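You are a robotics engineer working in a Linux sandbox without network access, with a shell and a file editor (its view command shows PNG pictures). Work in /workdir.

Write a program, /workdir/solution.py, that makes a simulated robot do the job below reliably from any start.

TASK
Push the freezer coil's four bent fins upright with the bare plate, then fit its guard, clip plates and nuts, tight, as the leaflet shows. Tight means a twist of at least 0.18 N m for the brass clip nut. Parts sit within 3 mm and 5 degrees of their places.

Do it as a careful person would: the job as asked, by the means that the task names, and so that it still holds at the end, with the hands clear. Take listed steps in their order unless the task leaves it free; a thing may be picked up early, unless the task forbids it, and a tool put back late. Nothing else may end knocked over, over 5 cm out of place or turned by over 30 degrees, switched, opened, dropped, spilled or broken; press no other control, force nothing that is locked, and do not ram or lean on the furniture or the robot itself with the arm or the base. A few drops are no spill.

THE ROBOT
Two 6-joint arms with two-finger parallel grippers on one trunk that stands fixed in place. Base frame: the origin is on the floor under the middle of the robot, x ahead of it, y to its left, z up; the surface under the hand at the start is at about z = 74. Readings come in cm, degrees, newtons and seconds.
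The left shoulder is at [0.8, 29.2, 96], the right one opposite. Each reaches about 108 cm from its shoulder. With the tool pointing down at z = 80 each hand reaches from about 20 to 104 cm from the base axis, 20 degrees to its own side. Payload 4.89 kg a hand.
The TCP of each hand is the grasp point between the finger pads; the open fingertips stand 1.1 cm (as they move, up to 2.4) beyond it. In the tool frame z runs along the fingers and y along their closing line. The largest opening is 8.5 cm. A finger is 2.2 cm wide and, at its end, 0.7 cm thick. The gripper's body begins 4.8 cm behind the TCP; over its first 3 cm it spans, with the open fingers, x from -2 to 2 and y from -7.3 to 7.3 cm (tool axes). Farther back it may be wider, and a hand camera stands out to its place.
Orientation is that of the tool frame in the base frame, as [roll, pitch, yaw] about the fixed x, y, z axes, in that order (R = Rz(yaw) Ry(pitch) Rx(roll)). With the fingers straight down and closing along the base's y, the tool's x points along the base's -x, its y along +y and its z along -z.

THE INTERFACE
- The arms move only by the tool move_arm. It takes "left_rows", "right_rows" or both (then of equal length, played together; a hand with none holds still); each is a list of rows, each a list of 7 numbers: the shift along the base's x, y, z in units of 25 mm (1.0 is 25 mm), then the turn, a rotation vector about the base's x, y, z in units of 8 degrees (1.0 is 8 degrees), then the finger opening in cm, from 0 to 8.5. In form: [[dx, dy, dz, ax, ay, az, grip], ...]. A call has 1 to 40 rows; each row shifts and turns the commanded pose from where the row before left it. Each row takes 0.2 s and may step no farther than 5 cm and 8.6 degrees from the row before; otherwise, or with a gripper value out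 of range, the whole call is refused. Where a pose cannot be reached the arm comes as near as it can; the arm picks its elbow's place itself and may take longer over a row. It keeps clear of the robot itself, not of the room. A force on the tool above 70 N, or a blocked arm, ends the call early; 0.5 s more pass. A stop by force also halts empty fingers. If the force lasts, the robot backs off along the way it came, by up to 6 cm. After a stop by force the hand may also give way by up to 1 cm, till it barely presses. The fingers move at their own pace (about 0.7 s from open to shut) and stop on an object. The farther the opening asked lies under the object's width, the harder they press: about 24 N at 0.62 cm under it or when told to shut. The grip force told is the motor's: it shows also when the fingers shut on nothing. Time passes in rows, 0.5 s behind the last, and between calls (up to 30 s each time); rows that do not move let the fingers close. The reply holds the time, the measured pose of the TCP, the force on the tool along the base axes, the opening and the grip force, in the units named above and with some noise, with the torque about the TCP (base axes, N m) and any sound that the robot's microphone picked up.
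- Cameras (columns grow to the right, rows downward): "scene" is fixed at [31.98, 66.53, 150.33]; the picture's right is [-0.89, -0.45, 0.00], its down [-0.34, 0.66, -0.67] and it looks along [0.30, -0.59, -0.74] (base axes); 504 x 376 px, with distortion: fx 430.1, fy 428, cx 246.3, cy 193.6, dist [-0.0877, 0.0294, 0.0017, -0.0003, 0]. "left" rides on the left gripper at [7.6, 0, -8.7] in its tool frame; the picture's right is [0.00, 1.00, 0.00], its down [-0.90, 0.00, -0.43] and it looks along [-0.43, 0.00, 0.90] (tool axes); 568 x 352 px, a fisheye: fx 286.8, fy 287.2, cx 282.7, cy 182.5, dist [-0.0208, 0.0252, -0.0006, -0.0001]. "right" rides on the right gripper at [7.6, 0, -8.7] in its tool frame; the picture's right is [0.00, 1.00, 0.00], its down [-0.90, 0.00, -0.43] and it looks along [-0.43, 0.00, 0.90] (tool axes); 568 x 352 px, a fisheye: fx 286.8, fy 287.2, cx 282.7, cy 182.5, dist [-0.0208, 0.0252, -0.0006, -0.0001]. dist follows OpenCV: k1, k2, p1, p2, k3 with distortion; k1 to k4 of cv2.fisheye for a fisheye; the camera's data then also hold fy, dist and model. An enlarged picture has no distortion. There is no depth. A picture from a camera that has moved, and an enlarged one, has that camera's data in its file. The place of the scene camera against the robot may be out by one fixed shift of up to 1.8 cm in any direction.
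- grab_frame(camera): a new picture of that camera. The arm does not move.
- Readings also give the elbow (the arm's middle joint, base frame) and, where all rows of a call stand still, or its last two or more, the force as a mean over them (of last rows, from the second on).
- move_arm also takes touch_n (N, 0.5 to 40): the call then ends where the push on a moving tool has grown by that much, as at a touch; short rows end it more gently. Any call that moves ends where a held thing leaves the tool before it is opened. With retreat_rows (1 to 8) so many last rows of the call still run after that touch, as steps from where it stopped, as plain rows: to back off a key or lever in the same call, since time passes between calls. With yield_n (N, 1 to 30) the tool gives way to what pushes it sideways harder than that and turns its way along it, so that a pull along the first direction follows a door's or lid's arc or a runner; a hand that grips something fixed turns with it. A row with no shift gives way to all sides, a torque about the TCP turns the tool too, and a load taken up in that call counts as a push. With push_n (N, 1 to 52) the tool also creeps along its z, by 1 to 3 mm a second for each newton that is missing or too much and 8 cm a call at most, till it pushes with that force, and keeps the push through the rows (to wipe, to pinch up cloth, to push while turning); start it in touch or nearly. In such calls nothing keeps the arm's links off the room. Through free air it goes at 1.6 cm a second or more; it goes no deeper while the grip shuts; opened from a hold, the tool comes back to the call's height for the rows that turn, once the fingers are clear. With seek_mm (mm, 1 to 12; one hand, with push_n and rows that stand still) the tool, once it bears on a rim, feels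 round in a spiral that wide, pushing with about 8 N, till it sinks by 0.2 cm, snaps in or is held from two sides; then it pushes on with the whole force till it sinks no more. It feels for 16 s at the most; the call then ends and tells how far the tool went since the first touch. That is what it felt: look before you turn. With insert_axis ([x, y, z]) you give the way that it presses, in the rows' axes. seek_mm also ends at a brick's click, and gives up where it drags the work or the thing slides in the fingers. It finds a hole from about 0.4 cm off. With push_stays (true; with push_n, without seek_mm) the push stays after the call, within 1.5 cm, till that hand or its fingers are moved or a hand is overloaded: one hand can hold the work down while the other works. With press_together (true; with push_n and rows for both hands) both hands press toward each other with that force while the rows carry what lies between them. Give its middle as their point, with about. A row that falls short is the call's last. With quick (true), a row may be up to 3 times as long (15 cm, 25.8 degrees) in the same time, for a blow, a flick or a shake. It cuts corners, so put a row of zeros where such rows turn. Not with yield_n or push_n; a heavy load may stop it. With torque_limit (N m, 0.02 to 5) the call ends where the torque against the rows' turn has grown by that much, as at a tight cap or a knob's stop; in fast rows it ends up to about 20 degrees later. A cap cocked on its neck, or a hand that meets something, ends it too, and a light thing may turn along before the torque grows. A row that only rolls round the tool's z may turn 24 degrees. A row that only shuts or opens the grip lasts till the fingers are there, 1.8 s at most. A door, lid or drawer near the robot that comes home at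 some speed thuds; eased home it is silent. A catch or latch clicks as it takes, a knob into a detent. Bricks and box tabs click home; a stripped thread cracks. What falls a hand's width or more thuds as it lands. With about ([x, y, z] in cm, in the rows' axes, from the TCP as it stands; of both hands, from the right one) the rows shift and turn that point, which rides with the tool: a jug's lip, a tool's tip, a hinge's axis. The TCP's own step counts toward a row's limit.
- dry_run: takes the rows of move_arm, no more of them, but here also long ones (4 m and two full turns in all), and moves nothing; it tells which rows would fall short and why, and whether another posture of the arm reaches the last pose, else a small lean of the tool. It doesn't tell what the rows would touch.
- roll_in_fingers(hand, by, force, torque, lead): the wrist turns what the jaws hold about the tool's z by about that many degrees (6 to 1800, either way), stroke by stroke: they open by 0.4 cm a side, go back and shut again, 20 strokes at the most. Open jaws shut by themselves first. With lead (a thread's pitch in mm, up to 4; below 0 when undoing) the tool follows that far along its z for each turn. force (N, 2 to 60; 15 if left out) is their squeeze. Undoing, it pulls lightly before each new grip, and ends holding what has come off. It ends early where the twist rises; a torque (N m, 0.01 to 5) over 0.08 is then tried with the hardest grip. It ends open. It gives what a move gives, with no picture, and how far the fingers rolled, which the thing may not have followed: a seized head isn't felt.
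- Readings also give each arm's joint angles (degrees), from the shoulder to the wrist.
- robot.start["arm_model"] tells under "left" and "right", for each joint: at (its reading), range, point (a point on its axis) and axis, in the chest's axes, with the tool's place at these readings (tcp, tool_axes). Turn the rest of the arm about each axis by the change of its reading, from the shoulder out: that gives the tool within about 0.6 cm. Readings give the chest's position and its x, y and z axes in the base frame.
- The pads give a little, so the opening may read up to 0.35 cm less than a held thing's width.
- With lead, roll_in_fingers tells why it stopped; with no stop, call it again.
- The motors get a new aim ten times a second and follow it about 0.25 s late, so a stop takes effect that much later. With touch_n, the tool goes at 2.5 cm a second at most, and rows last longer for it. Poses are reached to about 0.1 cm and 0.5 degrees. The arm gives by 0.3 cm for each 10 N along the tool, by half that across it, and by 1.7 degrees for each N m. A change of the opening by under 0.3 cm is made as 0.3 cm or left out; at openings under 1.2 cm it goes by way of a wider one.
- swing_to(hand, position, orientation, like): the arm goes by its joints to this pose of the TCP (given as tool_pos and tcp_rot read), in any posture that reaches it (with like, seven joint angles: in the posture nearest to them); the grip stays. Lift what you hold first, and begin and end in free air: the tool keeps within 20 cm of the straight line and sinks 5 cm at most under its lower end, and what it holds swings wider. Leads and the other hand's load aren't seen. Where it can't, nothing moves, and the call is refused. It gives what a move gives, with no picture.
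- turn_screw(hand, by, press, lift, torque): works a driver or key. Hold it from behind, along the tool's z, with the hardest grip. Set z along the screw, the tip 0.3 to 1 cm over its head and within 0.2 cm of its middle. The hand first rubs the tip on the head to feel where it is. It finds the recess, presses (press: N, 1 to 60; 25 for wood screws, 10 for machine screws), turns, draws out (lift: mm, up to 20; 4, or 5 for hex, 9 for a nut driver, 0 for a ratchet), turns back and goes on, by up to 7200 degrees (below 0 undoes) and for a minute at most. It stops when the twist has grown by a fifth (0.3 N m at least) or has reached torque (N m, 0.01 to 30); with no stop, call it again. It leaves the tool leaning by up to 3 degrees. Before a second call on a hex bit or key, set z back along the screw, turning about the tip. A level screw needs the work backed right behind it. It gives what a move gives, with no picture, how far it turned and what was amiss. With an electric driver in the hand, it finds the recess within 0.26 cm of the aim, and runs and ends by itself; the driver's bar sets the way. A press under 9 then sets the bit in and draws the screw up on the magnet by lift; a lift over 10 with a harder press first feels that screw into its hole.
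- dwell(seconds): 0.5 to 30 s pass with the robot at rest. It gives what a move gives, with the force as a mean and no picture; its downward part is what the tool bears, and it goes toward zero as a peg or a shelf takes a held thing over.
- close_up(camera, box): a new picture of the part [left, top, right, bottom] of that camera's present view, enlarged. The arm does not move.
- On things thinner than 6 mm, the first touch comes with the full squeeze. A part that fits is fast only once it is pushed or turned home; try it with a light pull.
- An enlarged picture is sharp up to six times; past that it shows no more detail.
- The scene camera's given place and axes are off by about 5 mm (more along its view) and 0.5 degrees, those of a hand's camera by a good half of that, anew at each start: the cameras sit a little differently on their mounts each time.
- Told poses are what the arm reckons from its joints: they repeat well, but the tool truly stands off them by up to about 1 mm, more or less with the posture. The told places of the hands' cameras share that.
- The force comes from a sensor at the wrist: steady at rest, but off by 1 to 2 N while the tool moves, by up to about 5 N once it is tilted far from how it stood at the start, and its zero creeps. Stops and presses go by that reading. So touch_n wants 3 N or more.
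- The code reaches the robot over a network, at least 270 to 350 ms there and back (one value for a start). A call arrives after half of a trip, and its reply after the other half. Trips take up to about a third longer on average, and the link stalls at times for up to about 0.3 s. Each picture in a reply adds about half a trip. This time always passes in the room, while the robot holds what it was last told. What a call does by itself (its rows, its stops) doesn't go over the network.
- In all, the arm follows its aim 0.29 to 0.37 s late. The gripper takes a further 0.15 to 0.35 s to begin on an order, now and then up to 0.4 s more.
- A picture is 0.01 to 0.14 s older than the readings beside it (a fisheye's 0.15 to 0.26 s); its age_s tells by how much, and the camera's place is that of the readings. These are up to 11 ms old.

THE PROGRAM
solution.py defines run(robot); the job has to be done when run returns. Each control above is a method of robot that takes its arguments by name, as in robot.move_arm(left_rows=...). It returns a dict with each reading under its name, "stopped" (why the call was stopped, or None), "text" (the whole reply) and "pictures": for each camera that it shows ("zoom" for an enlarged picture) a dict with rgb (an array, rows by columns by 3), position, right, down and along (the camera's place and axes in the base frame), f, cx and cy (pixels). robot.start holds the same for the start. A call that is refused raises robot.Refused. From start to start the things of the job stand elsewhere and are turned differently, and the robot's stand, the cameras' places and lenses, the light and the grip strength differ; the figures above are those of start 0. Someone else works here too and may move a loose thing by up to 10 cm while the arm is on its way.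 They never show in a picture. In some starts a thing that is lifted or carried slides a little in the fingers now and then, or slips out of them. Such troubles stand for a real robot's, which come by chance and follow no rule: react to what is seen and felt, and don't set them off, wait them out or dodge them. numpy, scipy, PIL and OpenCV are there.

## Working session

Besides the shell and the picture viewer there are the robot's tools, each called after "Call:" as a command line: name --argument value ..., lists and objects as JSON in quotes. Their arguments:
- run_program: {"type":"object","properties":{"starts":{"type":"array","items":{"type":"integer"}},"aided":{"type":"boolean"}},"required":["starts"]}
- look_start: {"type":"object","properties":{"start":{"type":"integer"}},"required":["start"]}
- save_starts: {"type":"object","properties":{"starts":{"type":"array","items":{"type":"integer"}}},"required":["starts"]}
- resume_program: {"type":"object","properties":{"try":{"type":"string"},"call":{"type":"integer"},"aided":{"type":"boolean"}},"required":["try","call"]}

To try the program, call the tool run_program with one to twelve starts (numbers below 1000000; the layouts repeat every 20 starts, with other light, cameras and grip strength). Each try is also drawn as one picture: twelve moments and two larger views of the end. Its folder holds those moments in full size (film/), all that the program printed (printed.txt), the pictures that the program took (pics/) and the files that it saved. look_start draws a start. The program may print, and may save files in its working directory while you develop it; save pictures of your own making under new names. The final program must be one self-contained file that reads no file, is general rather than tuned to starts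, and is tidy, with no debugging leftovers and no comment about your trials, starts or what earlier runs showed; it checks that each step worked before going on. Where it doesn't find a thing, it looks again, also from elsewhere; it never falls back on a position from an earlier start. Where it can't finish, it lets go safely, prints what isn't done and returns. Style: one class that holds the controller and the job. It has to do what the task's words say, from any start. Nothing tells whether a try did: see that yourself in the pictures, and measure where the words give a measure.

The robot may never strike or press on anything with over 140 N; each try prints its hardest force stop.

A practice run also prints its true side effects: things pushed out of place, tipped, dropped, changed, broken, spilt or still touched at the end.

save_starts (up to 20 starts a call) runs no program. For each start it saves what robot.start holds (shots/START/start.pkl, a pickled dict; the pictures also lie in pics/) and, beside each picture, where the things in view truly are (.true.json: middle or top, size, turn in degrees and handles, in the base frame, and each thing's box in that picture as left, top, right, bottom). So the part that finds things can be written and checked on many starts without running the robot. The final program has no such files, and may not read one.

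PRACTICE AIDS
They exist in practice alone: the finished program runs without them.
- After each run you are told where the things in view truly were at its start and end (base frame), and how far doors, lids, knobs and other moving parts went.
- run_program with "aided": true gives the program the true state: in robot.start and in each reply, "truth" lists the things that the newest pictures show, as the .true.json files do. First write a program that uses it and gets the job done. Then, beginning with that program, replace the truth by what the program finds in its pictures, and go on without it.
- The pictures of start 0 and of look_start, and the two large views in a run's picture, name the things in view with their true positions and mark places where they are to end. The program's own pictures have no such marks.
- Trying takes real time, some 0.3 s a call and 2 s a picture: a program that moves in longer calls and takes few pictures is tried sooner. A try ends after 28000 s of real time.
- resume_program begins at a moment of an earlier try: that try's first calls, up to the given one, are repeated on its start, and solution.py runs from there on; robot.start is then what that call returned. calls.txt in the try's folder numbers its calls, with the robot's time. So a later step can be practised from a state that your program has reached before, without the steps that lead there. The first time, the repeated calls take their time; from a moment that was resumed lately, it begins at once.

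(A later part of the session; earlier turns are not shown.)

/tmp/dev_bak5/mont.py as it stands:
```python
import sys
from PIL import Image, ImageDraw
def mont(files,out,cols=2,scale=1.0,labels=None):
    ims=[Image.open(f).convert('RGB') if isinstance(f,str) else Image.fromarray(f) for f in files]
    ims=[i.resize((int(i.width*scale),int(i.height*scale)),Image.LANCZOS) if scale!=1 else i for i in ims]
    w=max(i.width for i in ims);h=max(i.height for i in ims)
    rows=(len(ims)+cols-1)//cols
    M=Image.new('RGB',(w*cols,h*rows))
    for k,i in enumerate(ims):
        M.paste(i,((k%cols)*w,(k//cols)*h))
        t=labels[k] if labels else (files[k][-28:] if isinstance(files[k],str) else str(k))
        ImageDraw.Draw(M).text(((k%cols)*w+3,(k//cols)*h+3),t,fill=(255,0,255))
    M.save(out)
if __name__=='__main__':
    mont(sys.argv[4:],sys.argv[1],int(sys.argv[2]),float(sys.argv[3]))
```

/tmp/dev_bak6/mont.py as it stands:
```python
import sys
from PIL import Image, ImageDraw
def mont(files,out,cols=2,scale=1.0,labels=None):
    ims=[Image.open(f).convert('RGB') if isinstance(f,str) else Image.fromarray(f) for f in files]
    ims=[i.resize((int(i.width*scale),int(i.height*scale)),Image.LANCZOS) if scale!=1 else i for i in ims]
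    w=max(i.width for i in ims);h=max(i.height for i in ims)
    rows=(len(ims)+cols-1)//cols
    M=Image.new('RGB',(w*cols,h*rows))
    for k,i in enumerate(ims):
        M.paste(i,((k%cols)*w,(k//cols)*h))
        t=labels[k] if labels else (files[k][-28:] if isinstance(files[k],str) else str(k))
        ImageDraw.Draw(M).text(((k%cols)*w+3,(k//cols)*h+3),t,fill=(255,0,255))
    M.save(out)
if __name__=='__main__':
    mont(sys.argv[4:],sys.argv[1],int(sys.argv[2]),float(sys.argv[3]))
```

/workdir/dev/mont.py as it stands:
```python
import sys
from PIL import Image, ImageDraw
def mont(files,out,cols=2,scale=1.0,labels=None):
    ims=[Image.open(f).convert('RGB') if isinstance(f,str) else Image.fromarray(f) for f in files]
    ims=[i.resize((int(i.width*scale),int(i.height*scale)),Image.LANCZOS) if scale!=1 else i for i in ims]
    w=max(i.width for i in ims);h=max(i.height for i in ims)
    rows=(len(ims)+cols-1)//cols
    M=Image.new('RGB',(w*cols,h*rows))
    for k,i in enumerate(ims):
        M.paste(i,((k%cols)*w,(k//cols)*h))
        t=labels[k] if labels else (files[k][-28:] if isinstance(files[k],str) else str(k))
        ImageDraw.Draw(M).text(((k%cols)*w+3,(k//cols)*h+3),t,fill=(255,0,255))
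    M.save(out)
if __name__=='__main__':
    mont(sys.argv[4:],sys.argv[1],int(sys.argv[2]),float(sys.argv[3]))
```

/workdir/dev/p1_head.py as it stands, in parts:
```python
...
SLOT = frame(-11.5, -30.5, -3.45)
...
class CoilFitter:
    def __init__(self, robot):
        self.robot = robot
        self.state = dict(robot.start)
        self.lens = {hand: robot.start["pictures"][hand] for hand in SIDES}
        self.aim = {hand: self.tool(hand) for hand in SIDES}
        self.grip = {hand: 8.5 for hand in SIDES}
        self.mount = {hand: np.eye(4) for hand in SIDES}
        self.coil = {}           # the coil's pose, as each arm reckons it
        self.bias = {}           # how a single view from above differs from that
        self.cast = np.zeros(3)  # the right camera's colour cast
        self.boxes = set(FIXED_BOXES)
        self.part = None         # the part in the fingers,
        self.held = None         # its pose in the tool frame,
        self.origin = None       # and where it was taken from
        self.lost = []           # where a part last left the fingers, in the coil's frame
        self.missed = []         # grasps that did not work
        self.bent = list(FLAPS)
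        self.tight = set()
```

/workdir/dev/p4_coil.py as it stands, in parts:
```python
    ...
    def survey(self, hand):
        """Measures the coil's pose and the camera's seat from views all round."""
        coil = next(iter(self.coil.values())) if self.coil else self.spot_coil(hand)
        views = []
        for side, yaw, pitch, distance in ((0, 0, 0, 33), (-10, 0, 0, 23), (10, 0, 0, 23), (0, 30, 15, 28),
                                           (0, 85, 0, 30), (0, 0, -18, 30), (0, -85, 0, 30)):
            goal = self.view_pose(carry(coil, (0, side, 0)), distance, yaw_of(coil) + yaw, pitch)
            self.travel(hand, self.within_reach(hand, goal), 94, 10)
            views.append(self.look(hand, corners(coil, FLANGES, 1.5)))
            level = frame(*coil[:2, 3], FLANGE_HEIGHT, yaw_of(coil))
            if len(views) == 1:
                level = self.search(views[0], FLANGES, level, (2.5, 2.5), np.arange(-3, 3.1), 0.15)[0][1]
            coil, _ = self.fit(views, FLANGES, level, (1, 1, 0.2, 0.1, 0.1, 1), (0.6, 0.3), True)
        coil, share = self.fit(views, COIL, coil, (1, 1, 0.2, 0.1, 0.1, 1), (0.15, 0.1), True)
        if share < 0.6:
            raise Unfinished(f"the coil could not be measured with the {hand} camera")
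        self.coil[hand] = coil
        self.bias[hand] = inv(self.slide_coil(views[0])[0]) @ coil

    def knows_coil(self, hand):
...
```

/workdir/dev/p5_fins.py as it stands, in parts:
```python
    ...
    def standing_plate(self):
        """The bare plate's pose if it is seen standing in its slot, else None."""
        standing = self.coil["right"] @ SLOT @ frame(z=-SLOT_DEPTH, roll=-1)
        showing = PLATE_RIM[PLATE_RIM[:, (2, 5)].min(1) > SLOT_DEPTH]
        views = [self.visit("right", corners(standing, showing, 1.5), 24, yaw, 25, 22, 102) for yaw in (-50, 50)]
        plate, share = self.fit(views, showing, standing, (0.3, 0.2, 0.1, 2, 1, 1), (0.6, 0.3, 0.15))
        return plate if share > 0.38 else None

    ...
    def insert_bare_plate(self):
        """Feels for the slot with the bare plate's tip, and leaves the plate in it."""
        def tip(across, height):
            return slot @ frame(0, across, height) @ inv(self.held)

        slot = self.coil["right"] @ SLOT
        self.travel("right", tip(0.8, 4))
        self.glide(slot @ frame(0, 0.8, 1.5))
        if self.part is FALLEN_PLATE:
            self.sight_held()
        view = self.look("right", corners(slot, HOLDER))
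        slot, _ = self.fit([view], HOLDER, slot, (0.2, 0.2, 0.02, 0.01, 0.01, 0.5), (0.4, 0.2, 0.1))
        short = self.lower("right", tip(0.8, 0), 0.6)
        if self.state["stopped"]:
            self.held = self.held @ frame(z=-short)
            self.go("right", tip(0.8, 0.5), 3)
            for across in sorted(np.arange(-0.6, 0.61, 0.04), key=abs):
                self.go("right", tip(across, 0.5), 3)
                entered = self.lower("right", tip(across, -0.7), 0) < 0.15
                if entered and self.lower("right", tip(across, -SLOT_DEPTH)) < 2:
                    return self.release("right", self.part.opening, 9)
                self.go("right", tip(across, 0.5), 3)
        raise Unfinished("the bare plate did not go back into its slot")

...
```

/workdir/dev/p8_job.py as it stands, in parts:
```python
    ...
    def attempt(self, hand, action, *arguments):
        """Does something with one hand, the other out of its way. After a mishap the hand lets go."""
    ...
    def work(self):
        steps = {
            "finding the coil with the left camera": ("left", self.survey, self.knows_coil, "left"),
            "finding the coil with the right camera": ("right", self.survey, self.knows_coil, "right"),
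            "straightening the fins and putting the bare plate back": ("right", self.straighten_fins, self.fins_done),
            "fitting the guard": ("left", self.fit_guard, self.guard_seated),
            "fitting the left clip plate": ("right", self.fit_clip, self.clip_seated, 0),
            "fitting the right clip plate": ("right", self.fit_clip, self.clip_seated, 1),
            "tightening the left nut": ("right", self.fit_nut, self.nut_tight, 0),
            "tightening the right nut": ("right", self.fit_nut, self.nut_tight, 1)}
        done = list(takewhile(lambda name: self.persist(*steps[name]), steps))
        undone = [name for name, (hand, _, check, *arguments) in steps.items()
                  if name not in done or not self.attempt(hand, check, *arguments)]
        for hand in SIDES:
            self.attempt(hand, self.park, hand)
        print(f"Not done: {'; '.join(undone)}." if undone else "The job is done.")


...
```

```bash
cd /workdir && cat dev/pm.py; python3 dev/pm.py 045_start606 446 453 490 502 506 509 520 523 525 540 542 557 559 572 574 585 588 593 597 600
```

```text
import sys,glob,os; sys.path.insert(0,'/workdir/dev')
from mont import mont
from PIL import Image
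import numpy as np
d,a,b=sys.argv[1],int(sys.argv[2]),int(sys.argv[3]); cols=int(sys.argv[4]); sc=float(sys.argv[5]); out=sys.argv[6] if len(sys.argv)>6 else '/tmp/a.png'
fs=[f for f in sorted(glob.glob(f'/workdir/runs/{d}/pics/*.png')) if a<=int(os.path.basename(f).split('_')[0])<=b]
mont([np.array(Image.open(f).convert('RGB').resize((360,280))) for f in fs],out,cols,sc,[os.path.basename(f)[:-4] for f in fs])bash:  8825 Killed                     python3 dev/pm.py 045_start606 446 453 490 502 506 509 520 523 525 540 542 557 559 572 574 585 588 593 597 600
```

```bash
cd /workdir && python3 dev/pm.py 045_start606 498 605 7 0.5
```

```text
(no output)
```

View /tmp/a.png

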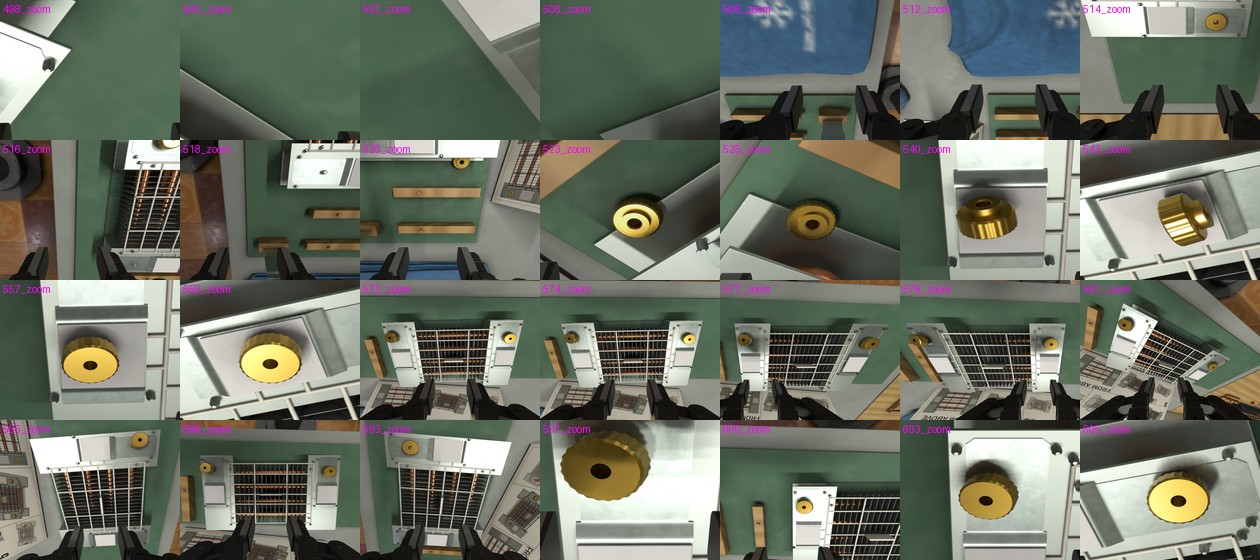

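```bash
cd /workdir && rm -rf /tmp/dev_bak7 && cp -r dev /tmp/dev_bak7 && python3 - <<'EOF'
def sub(p,a,b):
    s=open(p).read(); assert s.count(a)==1,(p,a); open(p,'w').write(s.replace(a,b))
sub('dev/p1_head.py','''        self.bias = {}           # how a single view from above differs from that
''','''        self.bias = {}           # how a single view from above differs from that
        self.board = {}          # the coil's first pose, which the kit board keeps if the coil shifts
''')
sub('dev/p4_coil.py','''        self.coil[hand] = coil
        self.bias''','''        self.coil[hand] = coil
        self.board.setdefault(hand, coil)
        self.bias''')
sub('dev/p5_fins.py','standing = self.coil["right"] @ SLOT','standing = self.board["right"] @ SLOT')
sub('dev/p5_fins.py','slot = self.coil["right"] @ SLOT','slot = self.board["right"] @ SLOT')
sub('dev/p8_job.py','''        undone = [name''','''        for hand in reversed(self.coil):
            self.attempt(hand, self.check_coil, hand)
        undone = [name''')
EOF
python3 dev/final.py && python3 -c "import solution" && cp solution.py /tmp/final_046.py; python3 --version
```

```text
lines 1358 longest 120 over 120: []
unused ['__init__']
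Python 3.13.15
```

Call:
resume_program --try "045_start606" --call 1

```text
start 606: the program crashed; ended at 2 s after 0 calls; force stops 0; side effects: none; picture: runs/046_start606/film.png
truly, at the start (base frame, cm): wire guard middle [51.2, 27.9, 76.2], turned 12.0 degrees; padded clip plate middle [66.4, -18.1, 78.0], turned 12.0 degrees; padded clip plate middle [68.2, -26.9, 78.0], turned 12.0 degrees; brass clip nut middle [70.4, -22.4, 75.7], turned 13.0 degrees; brass clip nut middle [78.6, -27.2, 75.0], turned -130.0 degrees; first bent freezer fin middle [53.8, 6.0, 80.7], turned to 22.0 degrees (shut 0.0, open 33.0); second bent freezer fin middle [63.0, 4.5, 80.7], turned to 22.0 degrees (shut 0.0, open 33.0); third bent freezer fin middle [56.2, 0.0, 80.7], turned to 22.0 degrees (shut 0.0, open 33.0); folded work shirt middle [71.1, -53.8, 76.9], turned -77.0 degrees; standing bare plate middle [54.0, -29.5, 82.1], turned 102.0 degrees; freezer coil middle [59.1, 2.4, 78.9], turned -78.0 degrees; folded work shirt middle [72.7, -52.9, 74.9], turned -80.0 degrees; fourth bent freezer fin middle [63.6, -2.1, 80.7], turned to 22.0 degrees (shut 0.0, open 33.0); green kit board middle [56.6, 1.8, 76.2], turned -78.0 degrees; freezer coil leaflet middle [84.8, 3.4, 87.3], turned -84.0 degrees
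truly, at the end (base frame, cm): wire guard middle [51.2, 27.9, 76.2], turned 12.0 degrees; padded clip plate middle [66.4, -18.1, 78.0], turned 12.0 degrees; padded clip plate middle [68.2, -26.9, 78.0], turned 12.0 degrees; brass clip nut middle [70.4, -22.4, 75.7], turned 13.0 degrees; brass clip nut middle [78.6, -27.2, 75.0], turned -130.0 degrees; first bent freezer fin middle [53.8, 6.0, 80.7], turned to 22.0 degrees (shut 0.0, open 33.0); second bent freezer fin middle [63.0, 4.5, 80.7], turned to 22.0 degrees (shut 0.0, open 33.0); third bent freezer fin middle [56.2, 0.0, 80.7], turned to 22.0 degrees (shut 0.0, open 33.0); freezer coil middle [59.1, 2.4, 78.9], turned -78.0 degrees; fourth bent freezer fin middle [63.6, -2.1, 80.7], turned to 22.0 degrees (shut 0.0, open 33.0); folded work shirt middle [71.1, -53.8, 76.9], turned -77.0 degrees; standing bare plate middle [54.0, -29.5, 82.1], turned 102.0 degrees; green kit board middle [56.6, 1.8, 76.2], turned -78.0 degrees; folded work shirt middle [72.7, -52.9, 74.9], turned -80.0 degrees; freezer coil leaflet middle [84.8, 3.4, 87.3], turned -84.0 degrees
truly, parts that move: first bent freezer fin turns from 0 (shut) to 33 (open) degrees: 22 at the start, 22 to 22 on the way, 22 at the end; second bent freezer fin turns from 0 (shut) to 33 (open) degrees: 22 at the start, 22 to 22 on the way, 22 at the end; third bent freezer fin turns from 0 (shut) to 33 (open) degrees: 22 at the start, 22 to 22 on the way, 22 at the end; fourth bent freezer fin turns from 0 (shut) to 33 (open) degrees: 22 at the start, 22 to 22 on the way, 22 at the end
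Traceback (most recent call last):
  File "solution.py", line 1358, in run
    CoilFitter(robot).work()
    ~~~~~~~~~~^^^^^^^
  File "solution.py", line 243, in __init__
    self.lens = {hand: robot.start["pictures"][hand] for hand in SIDES}
                       ~~~~~~~~~~~~~~~~~~~~~~~^^^^^^
KeyError: 'left'
```

Call:
run_program --starts '[606,611,612,613,614,615,616,618,619,620,621,622]'

```text
start 606: the program ran to its end; ended at 1434 s after 478 calls; force stops 0; side effects: none; picture: runs/047_start606/film.png
truly, at the start (base frame, cm): wire guard middle [51.2, 27.9, 76.2], turned 12.0 degrees; padded clip plate middle [66.4, -18.1, 78.0], turned 12.0 degrees; padded clip plate middle [68.2, -26.9, 78.0], turned 12.0 degrees; brass clip nut middle [70.4, -22.4, 75.7], turned 13.0 degrees; brass clip nut middle [78.6, -27.2, 75.0], turned -130.0 degrees; first bent freezer fin middle [53.8, 6.0, 80.7], turned to 22.0 degrees (shut 0.0, open 33.0); second bent freezer fin middle [63.0, 4.5, 80.7], turned to 22.0 degrees (shut 0.0, open 33.0); third bent freezer fin middle [56.2, 0.0, 80.7], turned to 22.0 degrees (shut 0.0, open 33.0); folded work shirt middle [71.1, -53.8, 76.9], turned -77.0 degrees; standing bare plate middle [54.0, -29.5, 82.1], turned 102.0 degrees; freezer coil middle [59.1, 2.4, 78.9], turned -78.0 degrees; folded work shirt middle [72.7, -52.9, 74.9], turned -80.0 degrees; fourth bent freezer fin middle [63.6, -2.1, 80.7], turned to 22.0 degrees (shut 0.0, open 33.0); green kit board middle [56.6, 1.8, 76.2], turned -78.0 degrees; freezer coil leaflet middle [84.8, 3.4, 87.3], turned -84.0 degrees
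truly, at the end (base frame, cm): wire guard middle [59.1, 2.4, 83.2], turned -78.0 degrees; padded clip plate middle [53.5, 13.9, 82.2], turned 12.0 degrees; padded clip plate middle [58.6, -10.3, 82.2], turned 12.0 degrees; brass clip nut middle [50.6, 13.3, 82.9], turned 48.0 degrees; brass clip nut middle [55.6, -11.0, 82.9], turned -77.0 degrees; standing bare plate middle [54.0, -29.5, 82.1], turned 102.0 degrees; short return bend middle [60.9, 57.6, 76.7], turned -78.0 degrees; short return bend middle [59.4, 65.0, 76.7], turned -78.0 degrees; short return bend middle [66.3, 58.7, 76.7], turned -78.0 degrees; short return bend middle [64.8, 66.1, 76.7], turned -78.0 degrees
truly, parts that move: first bent freezer fin turns from 0 (shut) to 33 (open) degrees: 22 at the start, -0.3 to 22 on the way, -0.3 at the end; second bent freezer fin turns from 0 (shut) to 33 (open) degrees: 22 at the start, 0 to 22 on the way, 0 at the end; third bent freezer fin turns from 0 (shut) to 33 (open) degrees: 22 at the start, -0.2 to 22 on the way, -0.2 at the end; fourth bent freezer fin turns from 0 (shut) to 33 (open) degrees: 22 at the start, -0.1 to 22 on the way, -0.1 at the end
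Mishap: the bare plate slipped out of the fingers.
Mishap: a part slipped out of the fingers.
The job is done.

start 611: the program ran to its end; ended at 1358 s after 430 calls; force stops 0; side effects: none; picture: runs/047_start611/film.png
truly, at the start (base frame, cm): wire guard middle [51.3, 26.4, 76.2], turned -9.0 degrees; padded clip plate middle [49.5, -21.9, 78.0], turned -9.0 degrees; padded clip plate middle [48.1, -30.8, 78.0], turned -9.0 degrees; brass clip nut middle [48.1, -35.5, 75.7], turned 117.0 degrees; brass clip nut middle [33.3, 3.0, 75.7], turned -36.0 degrees; second bent freezer fin middle [54.2, 0.4, 80.7], turned to 22.0 degrees (shut 0.0, open 33.0); first bent freezer fin middle [46.1, 5.1, 80.7], turned to 22.0 degrees (shut 0.0, open 33.0); third bent freezer fin middle [46.3, -1.4, 80.7], turned to 22.0 degrees (shut 0.0, open 33.0); fourth bent freezer fin middle [52.5, -6.0, 80.7], turned to 22.0 degrees (shut 0.0, open 33.0); freezer coil middle [49.8, -0.2, 78.9], turned -99.0 degrees; freezer coil leaflet middle [77.6, -1.1, 87.3], turned -101.0 degrees; green kit board middle [47.3, 0.1, 76.2], turned -99.0 degrees; blue work shirt middle [86.5, -47.5, 77.5], its own corners (two of the hem, then the upper outer ends) [[91.6, -34.2, 74.2], [87.1, -56.0, 74.1], [92.7, -49.3, 74.2], [87.0, -38.7, 77.9]], the middle of its top edge [91.8, -44.8, 76.6], 15% lying open; folded work shirt middle [41.4, -57.0, 76.9], turned -98.0 degrees; folded work shirt middle [43.2, -56.8, 74.9], turned -100.0 degrees; standing bare plate middle [33.8, -28.3, 82.1], turned 81.0 degrees
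truly, at the end (base frame, cm): wire guard middle [49.7, -0.2, 83.2], turned -99.0 degrees; padded clip plate middle [48.5, 12.4, 82.2], turned -9.0 degrees; padded clip plate middle [44.7, -12.1, 82.2], turned -9.0 degrees; brass clip nut middle [45.6, 12.9, 82.9], turned 49.0 degrees; brass clip nut middle [41.8, -11.6, 82.9], turned -97.0 degrees; folded work shirt middle [41.4, -57.0, 76.9], turned -98.0 degrees; standing bare plate middle [33.8, -28.3, 82.1], turned 81.0 degrees; folded work shirt middle [43.2, -56.8, 74.9], turned -100.0 degrees
truly, parts that move: second bent freezer fin turns from 0 (shut) to 33 (open) degrees: 22 at the start, -0.3 to 22 on the way, -0.3 at the end; first bent freezer fin turns from 0 (shut) to 33 (open) degrees: 22 at the start, -0.2 to 22 on the way, -0.2 at the end; third bent freezer fin turns from 0 (shut) to 33 (open) degrees: 22 at the start, 0.1 to 22 on the way, 0.1 at the end; fourth bent freezer fin turns from 0 (shut) to 33 (open) degrees: 22 at the start, 0.7 to 22 on the way, 0.7 at the end
The job is done.

start 612: the program ran to its end; ended at 1279 s after 391 calls; force stops 0; side effects: none; picture: runs/047_start612/film.png
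truly, at the start (base frame, cm): wire guard middle [71.7, 30.2, 76.2], turned 176.0 degrees; padded clip plate middle [66.4, -20.8, 78.0], turned -14.0 degrees; padded clip plate middle [64.3, -29.5, 78.0], turned -14.0 degrees; brass clip nut middle [72.2, -26.4, 75.7], turned -129.0 degrees; brass clip nut middle [63.5, -24.5, 75.7], turned -113.0 degrees; standing bare plate middle [50.3, -25.8, 82.1], turned 76.0 degrees; first bent freezer fin middle [65.4, 6.4, 80.7], turned to 22.0 degrees (shut 0.0, open 33.0); third bent freezer fin middle [65.1, -0.1, 80.7], turned to 22.0 degrees (shut 0.0, open 33.0); second bent freezer fin middle [73.1, 1.1, 80.7], turned to 22.0 degrees (shut 0.0, open 33.0); freezer coil middle [68.6, 0.8, 78.9], turned -104.0 degrees; fourth bent freezer fin middle [70.8, -5.2, 80.7], turned to 22.0 degrees (shut 0.0, open 33.0); green kit board middle [66.2, 1.4, 76.2], turned -104.0 degrees; folded work shirt middle [55.3, -55.0, 76.9], turned -102.0 degrees; folded work shirt middle [57.1, -55.0, 74.9], turned -105.0 degrees; freezer coil leaflet middle [95.3, -1.7, 87.3], turned -97.0 degrees
truly, at the end (base frame, cm): wire guard middle [68.6, 0.9, 83.2], turned 76.0 degrees; padded clip plate middle [68.4, 13.6, 82.2], turned -14.0 degrees; padded clip plate middle [62.6, -10.5, 82.2], turned -14.0 degrees; brass clip nut middle [59.7, -9.8, 82.9], turned -100.0 degrees; brass clip nut middle [65.6, 14.3, 82.9], turned -161.0 degrees; standing bare plate middle [50.4, -25.8, 82.1], turned 76.0 degrees; folded work shirt middle [55.3, -55.0, 76.9], turned -102.0 degrees; folded work shirt middle [57.1, -55.0, 74.9], turned -105.0 degrees
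truly, parts that move: first bent freezer fin turns from 0 (shut) to 33 (open) degrees: 22 at the start, 0 to 22 on the way, 0 at the end; third bent freezer fin turns from 0 (shut) to 33 (open) degrees: 22 at the start, -0.4 to 22 on the way, -0.4 at the end; second bent freezer fin turns from 0 (shut) to 33 (open) degrees: 22 at the start, 0 to 22 on the way, 0 at the end; fourth bent freezer fin turns from 0 (shut) to 33 (open) degrees: 22 at the start, 0.1 to 22 on the way, 0.1 at the end
The job is done.

start 613: the program ran to its end; ended at 1255 s after 401 calls; force stops 0; side effects: none; picture: runs/047_start613/film.png
truly, at the start (base frame, cm): wire guard middle [49.2, 17.7, 76.2], turned -8.0 degrees; padded clip plate middle [48.1, -30.7, 78.0], turned -8.0 degrees; padded clip plate middle [46.8, -39.6, 78.0], turned -8.0 degrees; brass clip nut middle [54.9, -35.4, 75.7], turned 87.0 degrees; brass clip nut middle [43.8, -44.2, 75.7], turned -8.0 degrees; second bent freezer fin middle [52.4, -8.3, 80.7], turned to 22.0 degrees (shut 0.0, open 33.0); fourth bent freezer fin middle [50.8, -14.7, 80.7], turned to 22.0 degrees (shut 0.0, open 33.0); third bent freezer fin middle [44.6, -10.2, 80.7], turned to 22.0 degrees (shut 0.0, open 33.0); first bent freezer fin middle [44.3, -3.7, 80.7], turned to 22.0 degrees (shut 0.0, open 33.0); freezer coil middle [48.1, -9.0, 78.9], turned -98.0 degrees; freezer coil leaflet middle [73.8, -15.9, 87.3], turned -92.0 degrees; green kit board middle [45.6, -8.6, 76.2], turned -98.0 degrees; standing bare plate middle [32.5, -37.3, 82.1], turned 82.0 degrees; folded work shirt middle [40.5, -65.9, 76.9], turned -97.0 degrees; folded work shirt middle [42.3, -65.6, 74.9], turned -99.0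 degrees
truly, at the end (base frame, cm): wire guard middle [48.0, -8.9, 83.2], turned -98.0 degrees; padded clip plate middle [46.6, 3.8, 82.2], turned -8.0 degrees; padded clip plate middle [43.2, -20.8, 82.2], turned -7.0 degrees; brass clip nut middle [43.7, 4.2, 82.9], turned 104.0 degrees; brass clip nut middle [40.3, -20.4, 82.9], turned -12.0 degrees; folded work shirt middle [40.5, -65.9, 76.9], turned -97.0 degrees; standing bare plate middle [32.5, -37.3, 82.1], turned 82.0 degrees; folded work shirt middle [42.3, -65.6, 74.9], turned -99.0 degrees; short return bend middle [68.3, 42.4, 76.7], turned -98.0 degrees
truly, parts that move: second bent freezer fin turns from 0 (shut) to 33 (open) degrees: 22 at the start, 0.1 to 22 on the way, 0.1 at the end; fourth bent freezer fin turns from 0 (shut) to 33 (open) degrees: 22 at the start, -0.5 to 22 on the way, -0.5 at the end; third bent freezer fin turns from 0 (shut) to 33 (open) degrees: 22 at the start, -0.7 to 22 on the way, -0.7 at the end; first bent freezer fin turns from 0 (shut) to 33 (open) degrees: 22 at the start, -0.1 to 22 on the way, -0.1 at the end
The job is done.

start 614: the program ran to its end; ended at 1269 s after 403 calls; force stops 0; side effects: none; picture: runs/047_start614/film.png
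truly, at the start (base frame, cm): wire guard middle [81.9, 31.7, 76.2], turned -171.0 degrees; padded clip plate middle [75.1, -25.7, 78.0], turned -11.0 degrees; padded clip plate middle [73.4, -34.6, 78.0], turned -11.0 degrees; brass clip nut middle [59.8, -8.9, 75.7], turned 24.0 degrees; brass clip nut middle [54.6, -21.7, 75.2], turned 95.0 degrees; standing bare plate middle [59.3, -31.5, 82.1], turned 79.0 degrees; folded work shirt middle [65.7, -60.5, 76.9], turned -100.0 degrees; folded work shirt middle [67.5, -60.3, 74.9], turned -102.0 degrees; first bent freezer fin middle [72.8, 1.4, 80.7], turned to 22.0 degrees (shut 0.0, open 33.0); third bent freezer fin middle [72.8, -5.1, 80.7], turned to 22.0 degrees (shut 0.0, open 33.0); fourth bent freezer fin middle [78.7, -9.9, 80.7], turned to 22.0 degrees (shut 0.0, open 33.0); freezer coil middle [76.3, -4.0, 78.9], turned -101.0 degrees; second bent freezer fin middle [80.7, -3.6, 80.7], turned to 22.0 degrees (shut 0.0, open 33.0); green kit board middle [73.8, -3.6, 76.2], turned -101.0 degrees
truly, at the end (base frame, cm): wire guard middle [76.3, -4.0, 83.2], turned 79.0 degrees; padded clip plate middle [75.6, 8.7, 82.2], turned -11.0 degrees; padded clip plate middle [70.7, -15.6, 82.2], turned -11.0 degrees; brass clip nut middle [72.6, 9.3, 82.9], turned -13.0 degrees; brass clip nut middle [67.9, -15.0, 82.9], turned 89.0 degrees; standing bare plate middle [59.3, -31.5, 82.1], turned 79.0 degrees; folded work shirt middle [65.7, -60.5, 76.9], turned -100.0 degrees; folded work shirt middle [67.5, -60.3, 74.9], turned -102.0 degrees
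truly, parts that move: first bent freezer fin turns from 0 (shut) to 33 (open) degrees: 22 at the start, -1.2 to 22 on the way, -1.2 at the end; third bent freezer fin turns from 0 (shut) to 33 (open) degrees: 22 at the start, -0.1 to 22 on the way, -0.1 at the end; fourth bent freezer fin turns from 0 (shut) to 33 (open) degrees: 22 at the start, 0.1 to 22 on the way, 0.1 at the end; second bent freezer fin turns from 0 (shut) to 33 (open) degrees: 22 at the start, -0.7 to 22 on the way, -0.7 at the end
The job is done.

start 615: the program ran to its end; ended at 1053 s after 366 calls; force stops 0; side effects: none; picture: runs/047_start615/film.png
truly, at the start (base frame, cm): wire guard middle [52.1, 28.6, 76.2], turned 68.0 degrees; padded clip plate middle [72.2, -22.7, 78.0], turned 14.0 degrees; padded clip plate middle [74.4, -31.4, 78.0], turned 14.0 degrees; brass clip nut middle [72.6, -27.2, 75.7], turned -159.0 degrees; brass clip nut middle [46.7, -9.3, 75.3], turned -80.0 degrees; standing bare plate middle [60.2, -34.6, 82.1], turned 104.0 degrees; first bent freezer fin middle [58.7, 1.0, 80.7], turned to 22.0 degrees (shut 0.0, open 33.0); second bent freezer fin middle [68.0, -0.2, 80.7], turned to 22.0 degrees (shut 0.0, open 33.0); third bent freezer fin middle [61.4, -4.9, 80.7], turned to 22.0 degrees (shut 0.0, open 33.0); freezer coil middle [64.2, -2.5, 78.9], turned -76.0 degrees; fourth bent freezer fin middle [68.9, -6.8, 80.7], turned to 22.0 degrees (shut 0.0, open 33.0); green kit board middle [61.8, -3.1, 76.2], turned -76.0 degrees; freezer coil leaflet middle [88.4, 2.0, 87.3], turned -79.0 degrees; folded work shirt middle [78.2, -58.2, 76.9], turned -75.0 degrees
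truly, at the end (base frame, cm): wire guard middle [52.1, 28.6, 76.2], turned 68.0 degrees; padded clip plate middle [72.2, -22.7, 78.0], turned 14.0 degrees; padded clip plate middle [74.4, -31.4, 78.0], turned 14.0 degrees; brass clip nut middle [72.6, -27.2, 75.7], turned -159.0 degrees; brass clip nut middle [46.7, -9.3, 75.3], turned -80.0 degrees; short return bend middle [64.0, 52.7, 76.7], turned -76.0 degrees; short return bend middle [62.2, 60.1, 76.7], turned -76.0 degrees
truly, parts that move: first bent freezer fin turns from 0 (shut) to 33 (open) degrees: 22 at the start, -0.9 to 22 on the way, -0.9 at the end; second bent freezer fin turns from 0 (shut) to 33 (open) degrees: 22 at the start, -1.6 to 22 on the way, -1.6 at the end; third bent freezer fin turns from 0 (shut) to 33 (open) degrees: 22 at the start, 22 to 22 on the way, 22 at the end; fourth bent freezer fin turns from 0 (shut) to 33 (open) degrees: 22 at the start, 22 to 22 on the way, 22 at the end
Mishap: the bare plate slipped out of the fingers.
Mishap: a part lies where the fingers cannot get at it.
Mishap: a part lies where the fingers cannot get at it.
Mishap: a part lies where the fingers cannot get at it.
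Mishap: no loose bare plate was found.
Mishap: no loose bare plate was found.
Mishap: no loose bare plate was found.
Mishap: a part lies where the fingers cannot get at it.
Mishap: a part lies where the fingers cannot get at it.
Not done: straightening the fins and putting the bare plate back; fitting the guard; fitting the left clip plate; fitting the right clip plate; tightening the left nut; tightening the right nut.

start 616: the program ran to its end; ended at 1755 s after 638 calls; force stops 0; side effects: none; picture: runs/047_start616/film.png
truly, at the start (base frame, cm): wire guard middle [43.1, 31.6, 76.2], turned -75.0 degrees; padded clip plate middle [51.4, -25.3, 78.0], turned 2.0 degrees; padded clip plate middle [51.7, -34.3, 78.0], turned 2.0 degrees; brass clip nut middle [58.0, -38.9, 75.7], turned 5.0 degrees; brass clip nut middle [33.8, -17.3, 75.7], turned -126.0 degrees; second bent freezer fin middle [51.9, -2.4, 80.7], turned to 22.0 degrees (shut 0.0, open 33.0); fourth bent freezer fin middle [51.4, -9.1, 80.7], turned to 22.0 degrees (shut 0.0, open 33.0); first bent freezer fin middle [43.0, 0.6, 80.7], turned to 22.0 degrees (shut 0.0, open 33.0); third bent freezer fin middle [44.5, -5.7, 80.7], turned to 22.0 degrees (shut 0.0, open 33.0); standing bare plate middle [37.2, -34.5, 82.1], turned 92.0 degrees; freezer coil middle [47.7, -3.9, 78.9], turned -88.0 degrees; freezer coil leaflet middle [75.7, -1.1, 87.3], turned -98.0 degrees; green kit board middle [45.2, -4.0, 76.2], turned -88.0 degrees; folded work shirt middle [50.0, -61.2, 76.9], turned -87.0 degrees; folded work shirt middle [51.7, -60.7, 74.9], turned -89.0 degrees
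truly, at the end (base frame, cm): wire guard middle [47.5, -4.0, 83.2], turned -88.0 degrees; padded clip plate middle [43.9, 8.3, 82.2], turned 2.0 degrees; padded clip plate middle [45.0, -16.4, 82.2], turned 2.0 degrees; brass clip nut middle [41.9, -16.6, 82.9], turned 32.0 degrees; brass clip nut middle [41.0, 8.2, 82.9], turned -150.0 degrees; standing bare plate middle [37.2, -34.5, 82.1], turned 92.0 degrees; folded work shirt middle [50.0, -61.2, 76.9], turned -87.0 degrees; folded work shirt middle [51.7, -60.7, 74.9], turned -89.0 degrees; short return bend middle [58.7, 50.2, 76.7], turned -88.0 degrees; short return bend middle [58.5, 57.8, 76.7], turned -88.0 degrees; short return bend middle [64.2, 50.4, 76.7], turned -88.0 degrees; short return bend middle [64.0, 58.0, 76.7], turned -88.0 degrees; tall crossover bend middle [69.6, 54.4, 77.6], turned -88.0 degrees
truly, parts that move: second bent freezer fin turns from 0 (shut) to 33 (open) degrees: 22 at the start, 0 to 22 on the way, 0 at the end; fourth bent freezer fin turns from 0 (shut) to 33 (open) degrees: 22 at the start, -0.5 to 22 on the way, -0.5 at the end; first bent freezer fin turns from 0 (shut) to 33 (open) degrees: 22 at the start, 0.9 to 22 on the way, 0.9 at the end; third bent freezer fin turns from 0 (shut) to 33 (open) degrees: 22 at the start, -0.7 to 22 on the way, -0.7 at the end
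Mishap: a part slipped out of the fingers.
Mishap: a part slipped out of the fingers.
Mishap: a part slipped out of the fingers.
Mishap: a part slipped out of the fingers.
The job is done.

start 618: the program ran to its end; ended at 1312 s after 432 calls; force stops 0; side effects: none; picture: runs/047_start618/film.png
truly, at the start (base frame, cm): wire guard middle [39.5, 42.0, 76.2], turned -169.0 degrees; padded clip plate middle [54.3, -10.8, 78.0], turned 8.0 degrees; padded clip plate middle [55.6, -19.7, 78.0], turned 8.0 degrees; brass clip nut middle [55.6, -26.3, 75.2], turned 172.0 degrees; brass clip nut middle [46.7, -24.9, 75.7], turned 15.0 degrees; second bent freezer fin middle [52.2, 11.9, 80.7], turned to 22.0 degrees (shut 0.0, open 33.0); first bent freezer fin middle [43.1, 14.0, 80.7], turned to 22.0 degrees (shut 0.0, open 33.0); third bent freezer fin middle [45.2, 7.9, 80.7], turned to 22.0 degrees (shut 0.0, open 33.0); fourth bent freezer fin middle [52.5, 5.3, 80.7], turned to 22.0 degrees (shut 0.0, open 33.0); freezer coil middle [48.2, 10.0, 78.9], turned -82.0 degrees; freezer coil leaflet middle [73.9, 13.3, 87.3], turned -75.0 degrees; folded work shirt middle [56.8, -46.7, 76.9], turned -80.0 degrees; green kit board middle [45.7, 9.7, 76.2], turned -82.0 degrees; standing bare plate middle [41.2, -21.5, 82.1], turned 98.0 degrees; folded work shirt middle [58.5, -46.0, 74.9], turned -83.0 degrees
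truly, at the end (base frame, cm): wire guard middle [48.2, 10.1, 83.2], turned 98.0 degrees; padded clip plate middle [43.2, 21.8, 82.2], turned 9.0 degrees; padded clip plate middle [46.8, -2.7, 82.2], turned 9.0 degrees; brass clip nut middle [40.3, 21.4, 82.9], turned -121.0 degrees; brass clip nut middle [43.9, -3.1, 82.9], turned 12.0 degrees; standing bare plate middle [41.2, -21.4, 82.1], turned 98.0 degrees; short return bend middle [53.3, 65.0, 76.7], turned -82.0 degrees; short return bend middle [52.2, 72.6, 76.7], turned -82.0 degrees; folded work shirt middle [56.8, -46.7, 76.9], turned -80.0 degrees; short return bend middle [58.7, 65.8, 76.7], turned -82.0 degrees; folded work shirt middle [58.5, -46.0, 74.9], turned -83.0 degrees; short return bend middle [57.6, 73.4, 76.7], turned -82.0 degrees; tall crossover bend middle [63.6, 70.4, 77.6], turned -82.0 degrees
truly, parts that move: second bent freezer fin turns from 0 (shut) to 33 (open) degrees: 22 at the start, -0.3 to 22 on the way, -0.3 at the end; first bent freezer fin turns from 0 (shut) to 33 (open) degrees: 22 at the start, 1.6 to 22 on the way, 1.6 at the end; third bent freezer fin turns from 0 (shut) to 33 (open) degrees: 22 at the start, 0 to 22 on the way, 0 at the end; fourth bent freezer fin turns from 0 (shut) to 33 (open) degrees: 22 at the start, 0 to 22 on the way, 0 at the end
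Mishap: the fingers missed the nut.
The job is done.

start 619: the program ran to its end; ended at 1433 s after 446 calls; force stops 0; side effects: none; picture: runs/047_start619/film.png
truly, at the start (base frame, cm): wire guard middle [51.7, 26.5, 76.2], turned 10.0 degrees; padded clip plate middle [65.5, -19.9, 78.0], turned 10.0 degrees; padded clip plate middle [67.0, -28.8, 78.0], turned 10.0 degrees; brass clip nut middle [83.8, -19.8, 74.8], turned -166.0 degrees; brass clip nut middle [44.1, -4.5, 75.7], turned 178.0 degrees; standing bare plate middle [52.7, -31.0, 82.1], turned 100.0 degrees; first bent freezer fin middle [53.6, 4.6, 80.7], turned to 22.0 degrees (shut 0.0, open 33.0); second bent freezer fin middle [62.7, 2.7, 80.7], turned to 22.0 degrees (shut 0.0, open 33.0); folded work shirt middle [69.1, -55.7, 76.9], turned -79.0 degrees; third bent freezer fin middle [55.9, -1.5, 80.7], turned to 22.0 degrees (shut 0.0, open 33.0); folded work shirt middle [70.7, -54.9, 74.9], turned -81.0 degrees; freezer coil middle [58.8, 0.7, 78.9], turned -80.0 degrees; fourth bent freezer fin middle [63.2, -3.9, 80.7], turned to 22.0 degrees (shut 0.0, open 33.0); green kit board middle [56.3, 0.3, 76.2], turned -80.0 degrees; freezer coil leaflet middle [83.9, 9.9, 87.3], turned -87.0 degrees
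truly, at the end (base frame, cm): wire guard middle [58.7, 0.7, 83.2], turned -80.0 degrees; padded clip plate middle [53.6, 12.4, 82.2], turned 10.0 degrees; padded clip plate middle [57.8, -12.1, 82.2], turned 10.0 degrees; brass clip nut middle [54.9, -12.6, 82.9], turned 89.0 degrees; brass clip nut middle [50.6, 11.9, 82.9], turned 142.0 degrees; standing bare plate middle [52.6, -31.0, 82.1], turned 100.0 degrees; short return bend middle [62.2, 55.9, 76.7], turned -80.0 degrees; short return bend middle [60.9, 63.3, 76.7], turned -80.0 degrees; short return bend middle [67.6, 56.8, 76.7], turned -80.0 degrees; folded work shirt middle [69.1, -55.7, 76.9], turned -79.0 degrees; short return bend middle [66.3, 64.3, 76.7], turned -80.0 degrees
truly, parts that move: first bent freezer fin turns from 0 (shut) to 33 (open) degrees: 22 at the start, -0.4 to 22 on the way, -0.4 at the end; second bent freezer fin turns from 0 (shut) to 33 (open) degrees: 22 at the start, -0.8 to 22 on the way, -0.8 at the end; third bent freezer fin turns from 0 (shut) to 33 (open) degrees: 22 at the start, 0.1 to 22 on the way, 0.1 at the end; fourth bent freezer fin turns from 0 (shut) to 33 (open) degrees: 22 at the start, 0.1 to 22 on the way, 0.1 at the end
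The job is done.

start 620: the program ran to its end; ended at 1247 s after 394 calls; force stops 0; side effects: none; picture: runs/047_start620/film.png
truly, at the start (base frame, cm): wire guard middle [72.1, 32.7, 76.2], turned -97.0 degrees; padded clip plate middle [65.1, -24.5, 78.0], turned -9.0 degrees; padded clip plate middle [63.7, -33.3, 78.0], turned -9.0 degrees; brass clip nut middle [74.4, -32.6, 74.8], turned -55.0 degrees; brass clip nut middle [49.6, -12.2, 75.7], turned -172.0 degrees; standing bare plate middle [49.4, -30.7, 82.1], turned 81.0 degrees; first bent freezer fin middle [61.9, 2.6, 80.7], turned to 22.0 degrees (shut 0.0, open 33.0); third bent freezer fin middle [62.1, -3.9, 80.7], turned to 22.0 degrees (shut 0.0, open 33.0); second bent freezer fin middle [70.0, -2.1, 80.7], turned to 22.0 degrees (shut 0.0, open 33.0); freezer coil middle [65.6, -2.7, 78.9], turned -99.0 degrees; fourth bent freezer fin middle [68.2, -8.6, 80.7], turned to 22.0 degrees (shut 0.0, open 33.0); green kit board middle [63.1, -2.4, 76.2], turned -99.0 degrees; folded work shirt middle [56.8, -59.5, 76.9], turned -98.0 degrees; folded work shirt middle [58.6, -59.2, 74.9], turned -100.0 degrees
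truly, at the end (base frame, cm): wire guard middle [65.5, -2.7, 83.2], turned 81.0 degrees; padded clip plate middle [64.4, 10.1, 82.2], turned -9.0 degrees; padded clip plate middle [60.5, -14.4, 82.2], turned -9.0 degrees; brass clip nut middle [57.6, -14.0, 82.9], turned -64.0 degrees; brass clip nut middle [61.4, 10.5, 82.9], turned 41.0 degrees; standing bare plate middle [49.4, -30.8, 82.1], turned 81.0 degrees; folded work shirt middle [56.8, -59.5, 76.9], turned -98.0 degrees; folded work shirt middle [58.6, -59.2, 74.9], turned -100.0 degrees
truly, parts that move: first bent freezer fin turns from 0 (shut) to 33 (open) degrees: 22 at the start, -0.3 to 22 on the way, -0.3 at the end; third bent freezer fin turns from 0 (shut) to 33 (open) degrees: 22 at the start, 0 to 22 on the way, 0 at the end; second bent freezer fin turns from 0 (shut) to 33 (open) degrees: 22 at the start, -0.1 to 22 on the way, -0.1 at the end; fourth bent freezer fin turns from 0 (shut) to 33 (open) degrees: 22 at the start, -0 to 22 on the way, -0 at the end
The job is done.

start 621: the program ran to its end; ended at 1424 s after 430 calls; force stops 0; side effects: none; picture: runs/047_start621/film.png
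truly, at the start (base frame, cm): wire guard middle [65.0, 36.2, 76.2], turned -155.0 degrees; padded clip plate middle [75.4, -18.7, 78.0], turned 10.0 degrees; padded clip plate middle [76.9, -27.6, 78.0], turned 10.0 degrees; brass clip nut middle [83.5, -31.1, 75.7], turned 137.0 degrees; brass clip nut middle [58.0, -26.4, 75.7], turned 5.0 degrees; standing bare plate middle [62.6, -29.8, 82.1], turned 100.0 degrees; first bent freezer fin middle [63.5, 5.8, 80.7], turned to 22.0 degrees (shut 0.0, open 33.0); third bent freezer fin middle [65.8, -0.3, 80.7], turned to 22.0 degrees (shut 0.0, open 33.0); second bent freezer fin middle [72.7, 4.0, 80.7], turned to 22.0 degrees (shut 0.0, open 33.0); freezer coil middle [68.7, 2.0, 78.9], turned -80.0 degrees; folded work shirt middle [79.0, -54.5, 76.9], turned -79.0 degrees; fourth bent freezer fin middle [73.1, -2.6, 80.7], turned to 22.0 degrees (shut 0.0, open 33.0); folded work shirt middle [80.6, -53.7, 74.9], turned -81.0 degrees; green kit board middle [66.2, 1.5, 76.2], turned -80.0 degrees
truly, at the end (base frame, cm): wire guard middle [68.7, 2.0, 83.2], turned 100.0 degrees; padded clip plate middle [63.3, 13.6, 82.2], turned 10.0 degrees; padded clip plate middle [67.7, -10.9, 82.2], turned 10.0 degrees; brass clip nut middle [64.9, -11.4, 82.9], turned 136.0 degrees; brass clip nut middle [60.5, 13.0, 82.9], turned 13.0 degrees; standing bare plate middle [62.5, -29.7, 82.1], turned 100.0 degrees
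truly, parts that move: first bent freezer fin turns from 0 (shut) to 33 (open) degrees: 22 at the start, -0.1 to 22 on the way, -0.1 at the end; third bent freezer fin turns from 0 (shut) to 33 (open) degrees: 22 at the start, -0.1 to 22 on the way, -0.1 at the end; second bent freezer fin turns from 0 (shut) to 33 (open) degrees: 22 at the start, 0 to 22 on the way, 0 at the end; fourth bent freezer fin turns from 0 (shut) to 33 (open) degrees: 22 at the start, 1.4 to 22 on the way, 1.4 at the end
The job is done.

start 622: the program ran to its end; ended at 1315 s after 418 calls; force stops 0; side effects: none; picture: runs/047_start622/film.png
truly, at the start (base frame, cm): wire guard middle [68.2, 34.1, 76.2], turned -139.0 degrees; padded clip plate middle [70.1, -21.6, 78.0], turned -4.0 degrees; padded clip plate middle [69.5, -30.6, 78.0], turned -4.0 degrees; brass clip nut middle [51.2, -15.5, 75.7], turned 126.0 degrees; brass clip nut middle [59.4, -25.3, 75.7], turned 160.0 degrees; standing bare plate middle [55.0, -29.2, 82.1], turned 86.0 degrees; first bent freezer fin middle [64.7, 5.0, 80.7], turned to 22.0 degrees (shut 0.0, open 33.0); third bent freezer fin middle [65.4, -1.4, 80.7], turned to 22.0 degrees (shut 0.0, open 33.0); second bent freezer fin middle [73.1, 1.0, 80.7], turned to 22.0 degrees (shut 0.0, open 33.0); freezer coil middle [68.8, 0.0, 78.9], turned -94.0 degrees; folded work shirt middle [64.8, -57.2, 76.9], turned -93.0 degrees; fourth bent freezer fin middle [71.9, -5.5, 80.7], turned to 22.0 degrees (shut 0.0, open 33.0); green kit board middle [66.3, 0.2, 76.2], turned -94.0 degrees; folded work shirt middle [66.5, -56.9, 74.9], turned -96.0 degrees
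truly, at the end (base frame, cm): wire guard middle [68.7, 0.0, 83.2], turned 86.0 degrees; padded clip plate middle [66.5, 12.6, 82.2], turned -5.0 degrees; padded clip plate middle [64.7, -12.1, 82.2], turned -5.0 degrees; brass clip nut middle [63.6, 12.8, 82.9], turned 87.0 degrees; brass clip nut middle [61.7, -11.9, 82.9], turned 42.0 degrees; standing bare plate middle [55.0, -29.1, 82.1], turned 86.0 degrees; folded work shirt middle [64.8, -57.2, 76.9], turned -93.0 degrees; folded work shirt middle [66.5, -56.9, 74.9], turned -96.0 degrees
truly, parts that move: first bent freezer fin turns from 0 (shut) to 33 (open) degrees: 22 at the start, -0.2 to 22 on the way, -0.2 at the end; third bent freezer fin turns from 0 (shut) to 33 (open) degrees: 22 at the start, -0.2 to 22 on the way, -0.2 at the end; second bent freezer fin turns from 0 (shut) to 33 (open) degrees: 22 at the start, -0.5 to 22 on the way, -0.5 at the end; fourth bent freezer fin turns from 0 (shut) to 33 (open) degrees: 22 at the start, 0.2 to 22 on the way, 0.2 at the end
The job is done.
```

```bash
cd /workdir && cmp solution.py /tmp/final_046.py && echo same; python3 - <<'EOF'
import glob,os,json
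d='047_start615'
pics=sorted(glob.glob(f'runs/{d}/pics/*_zoom.png'))
calls=[l.split()[:2] for l in open(f'runs/{d}/calls.txt') if 'close_up' in l]
print(len(pics),len(calls))
print([(os.path.basename(p)[:3],int(c[0]),int(float(c[1]))) for p,c in zip(pics,calls)][16:60])
EOF
```

```text
same
121 121
[('068', 53, 103), ('073', 57, 112), ('089', 69, 144), ('097', 75, 172), ('098', 76, 173), ('112', 87, 205), ('113', 88, 206), ('127', 99, 241), ('128', 100, 241), ('140', 110, 271), ('145', 114, 280), ('148', 117, 286), ('150', 119, 294), ('153', 121, 299), ('158', 125, 313), ('162', 129, 322), ('166', 132, 328), ('168', 134, 336), ('170', 136, 341), ('175', 140, 355), ('179', 144, 363), ('183', 147, 370), ('185', 149, 378), ('187', 151, 383), ('192', 155, 397), ('196', 159, 406), ('200', 162, 412), ('202', 164, 420), ('204', 166, 425), ('207', 168, 434), ('209', 170, 442), ('212', 173, 449), ('215', 175, 458), ('217', 177, 466), ('219', 179, 471), ('221', 181, 479), ('225', 184, 489), ('227', 186, 494), ('229', 188, 503), ('232', 191, 513), ('235', 193, 518), ('238', 196, 530), ('240', 198, 538), ('242', 200, 543)]
```

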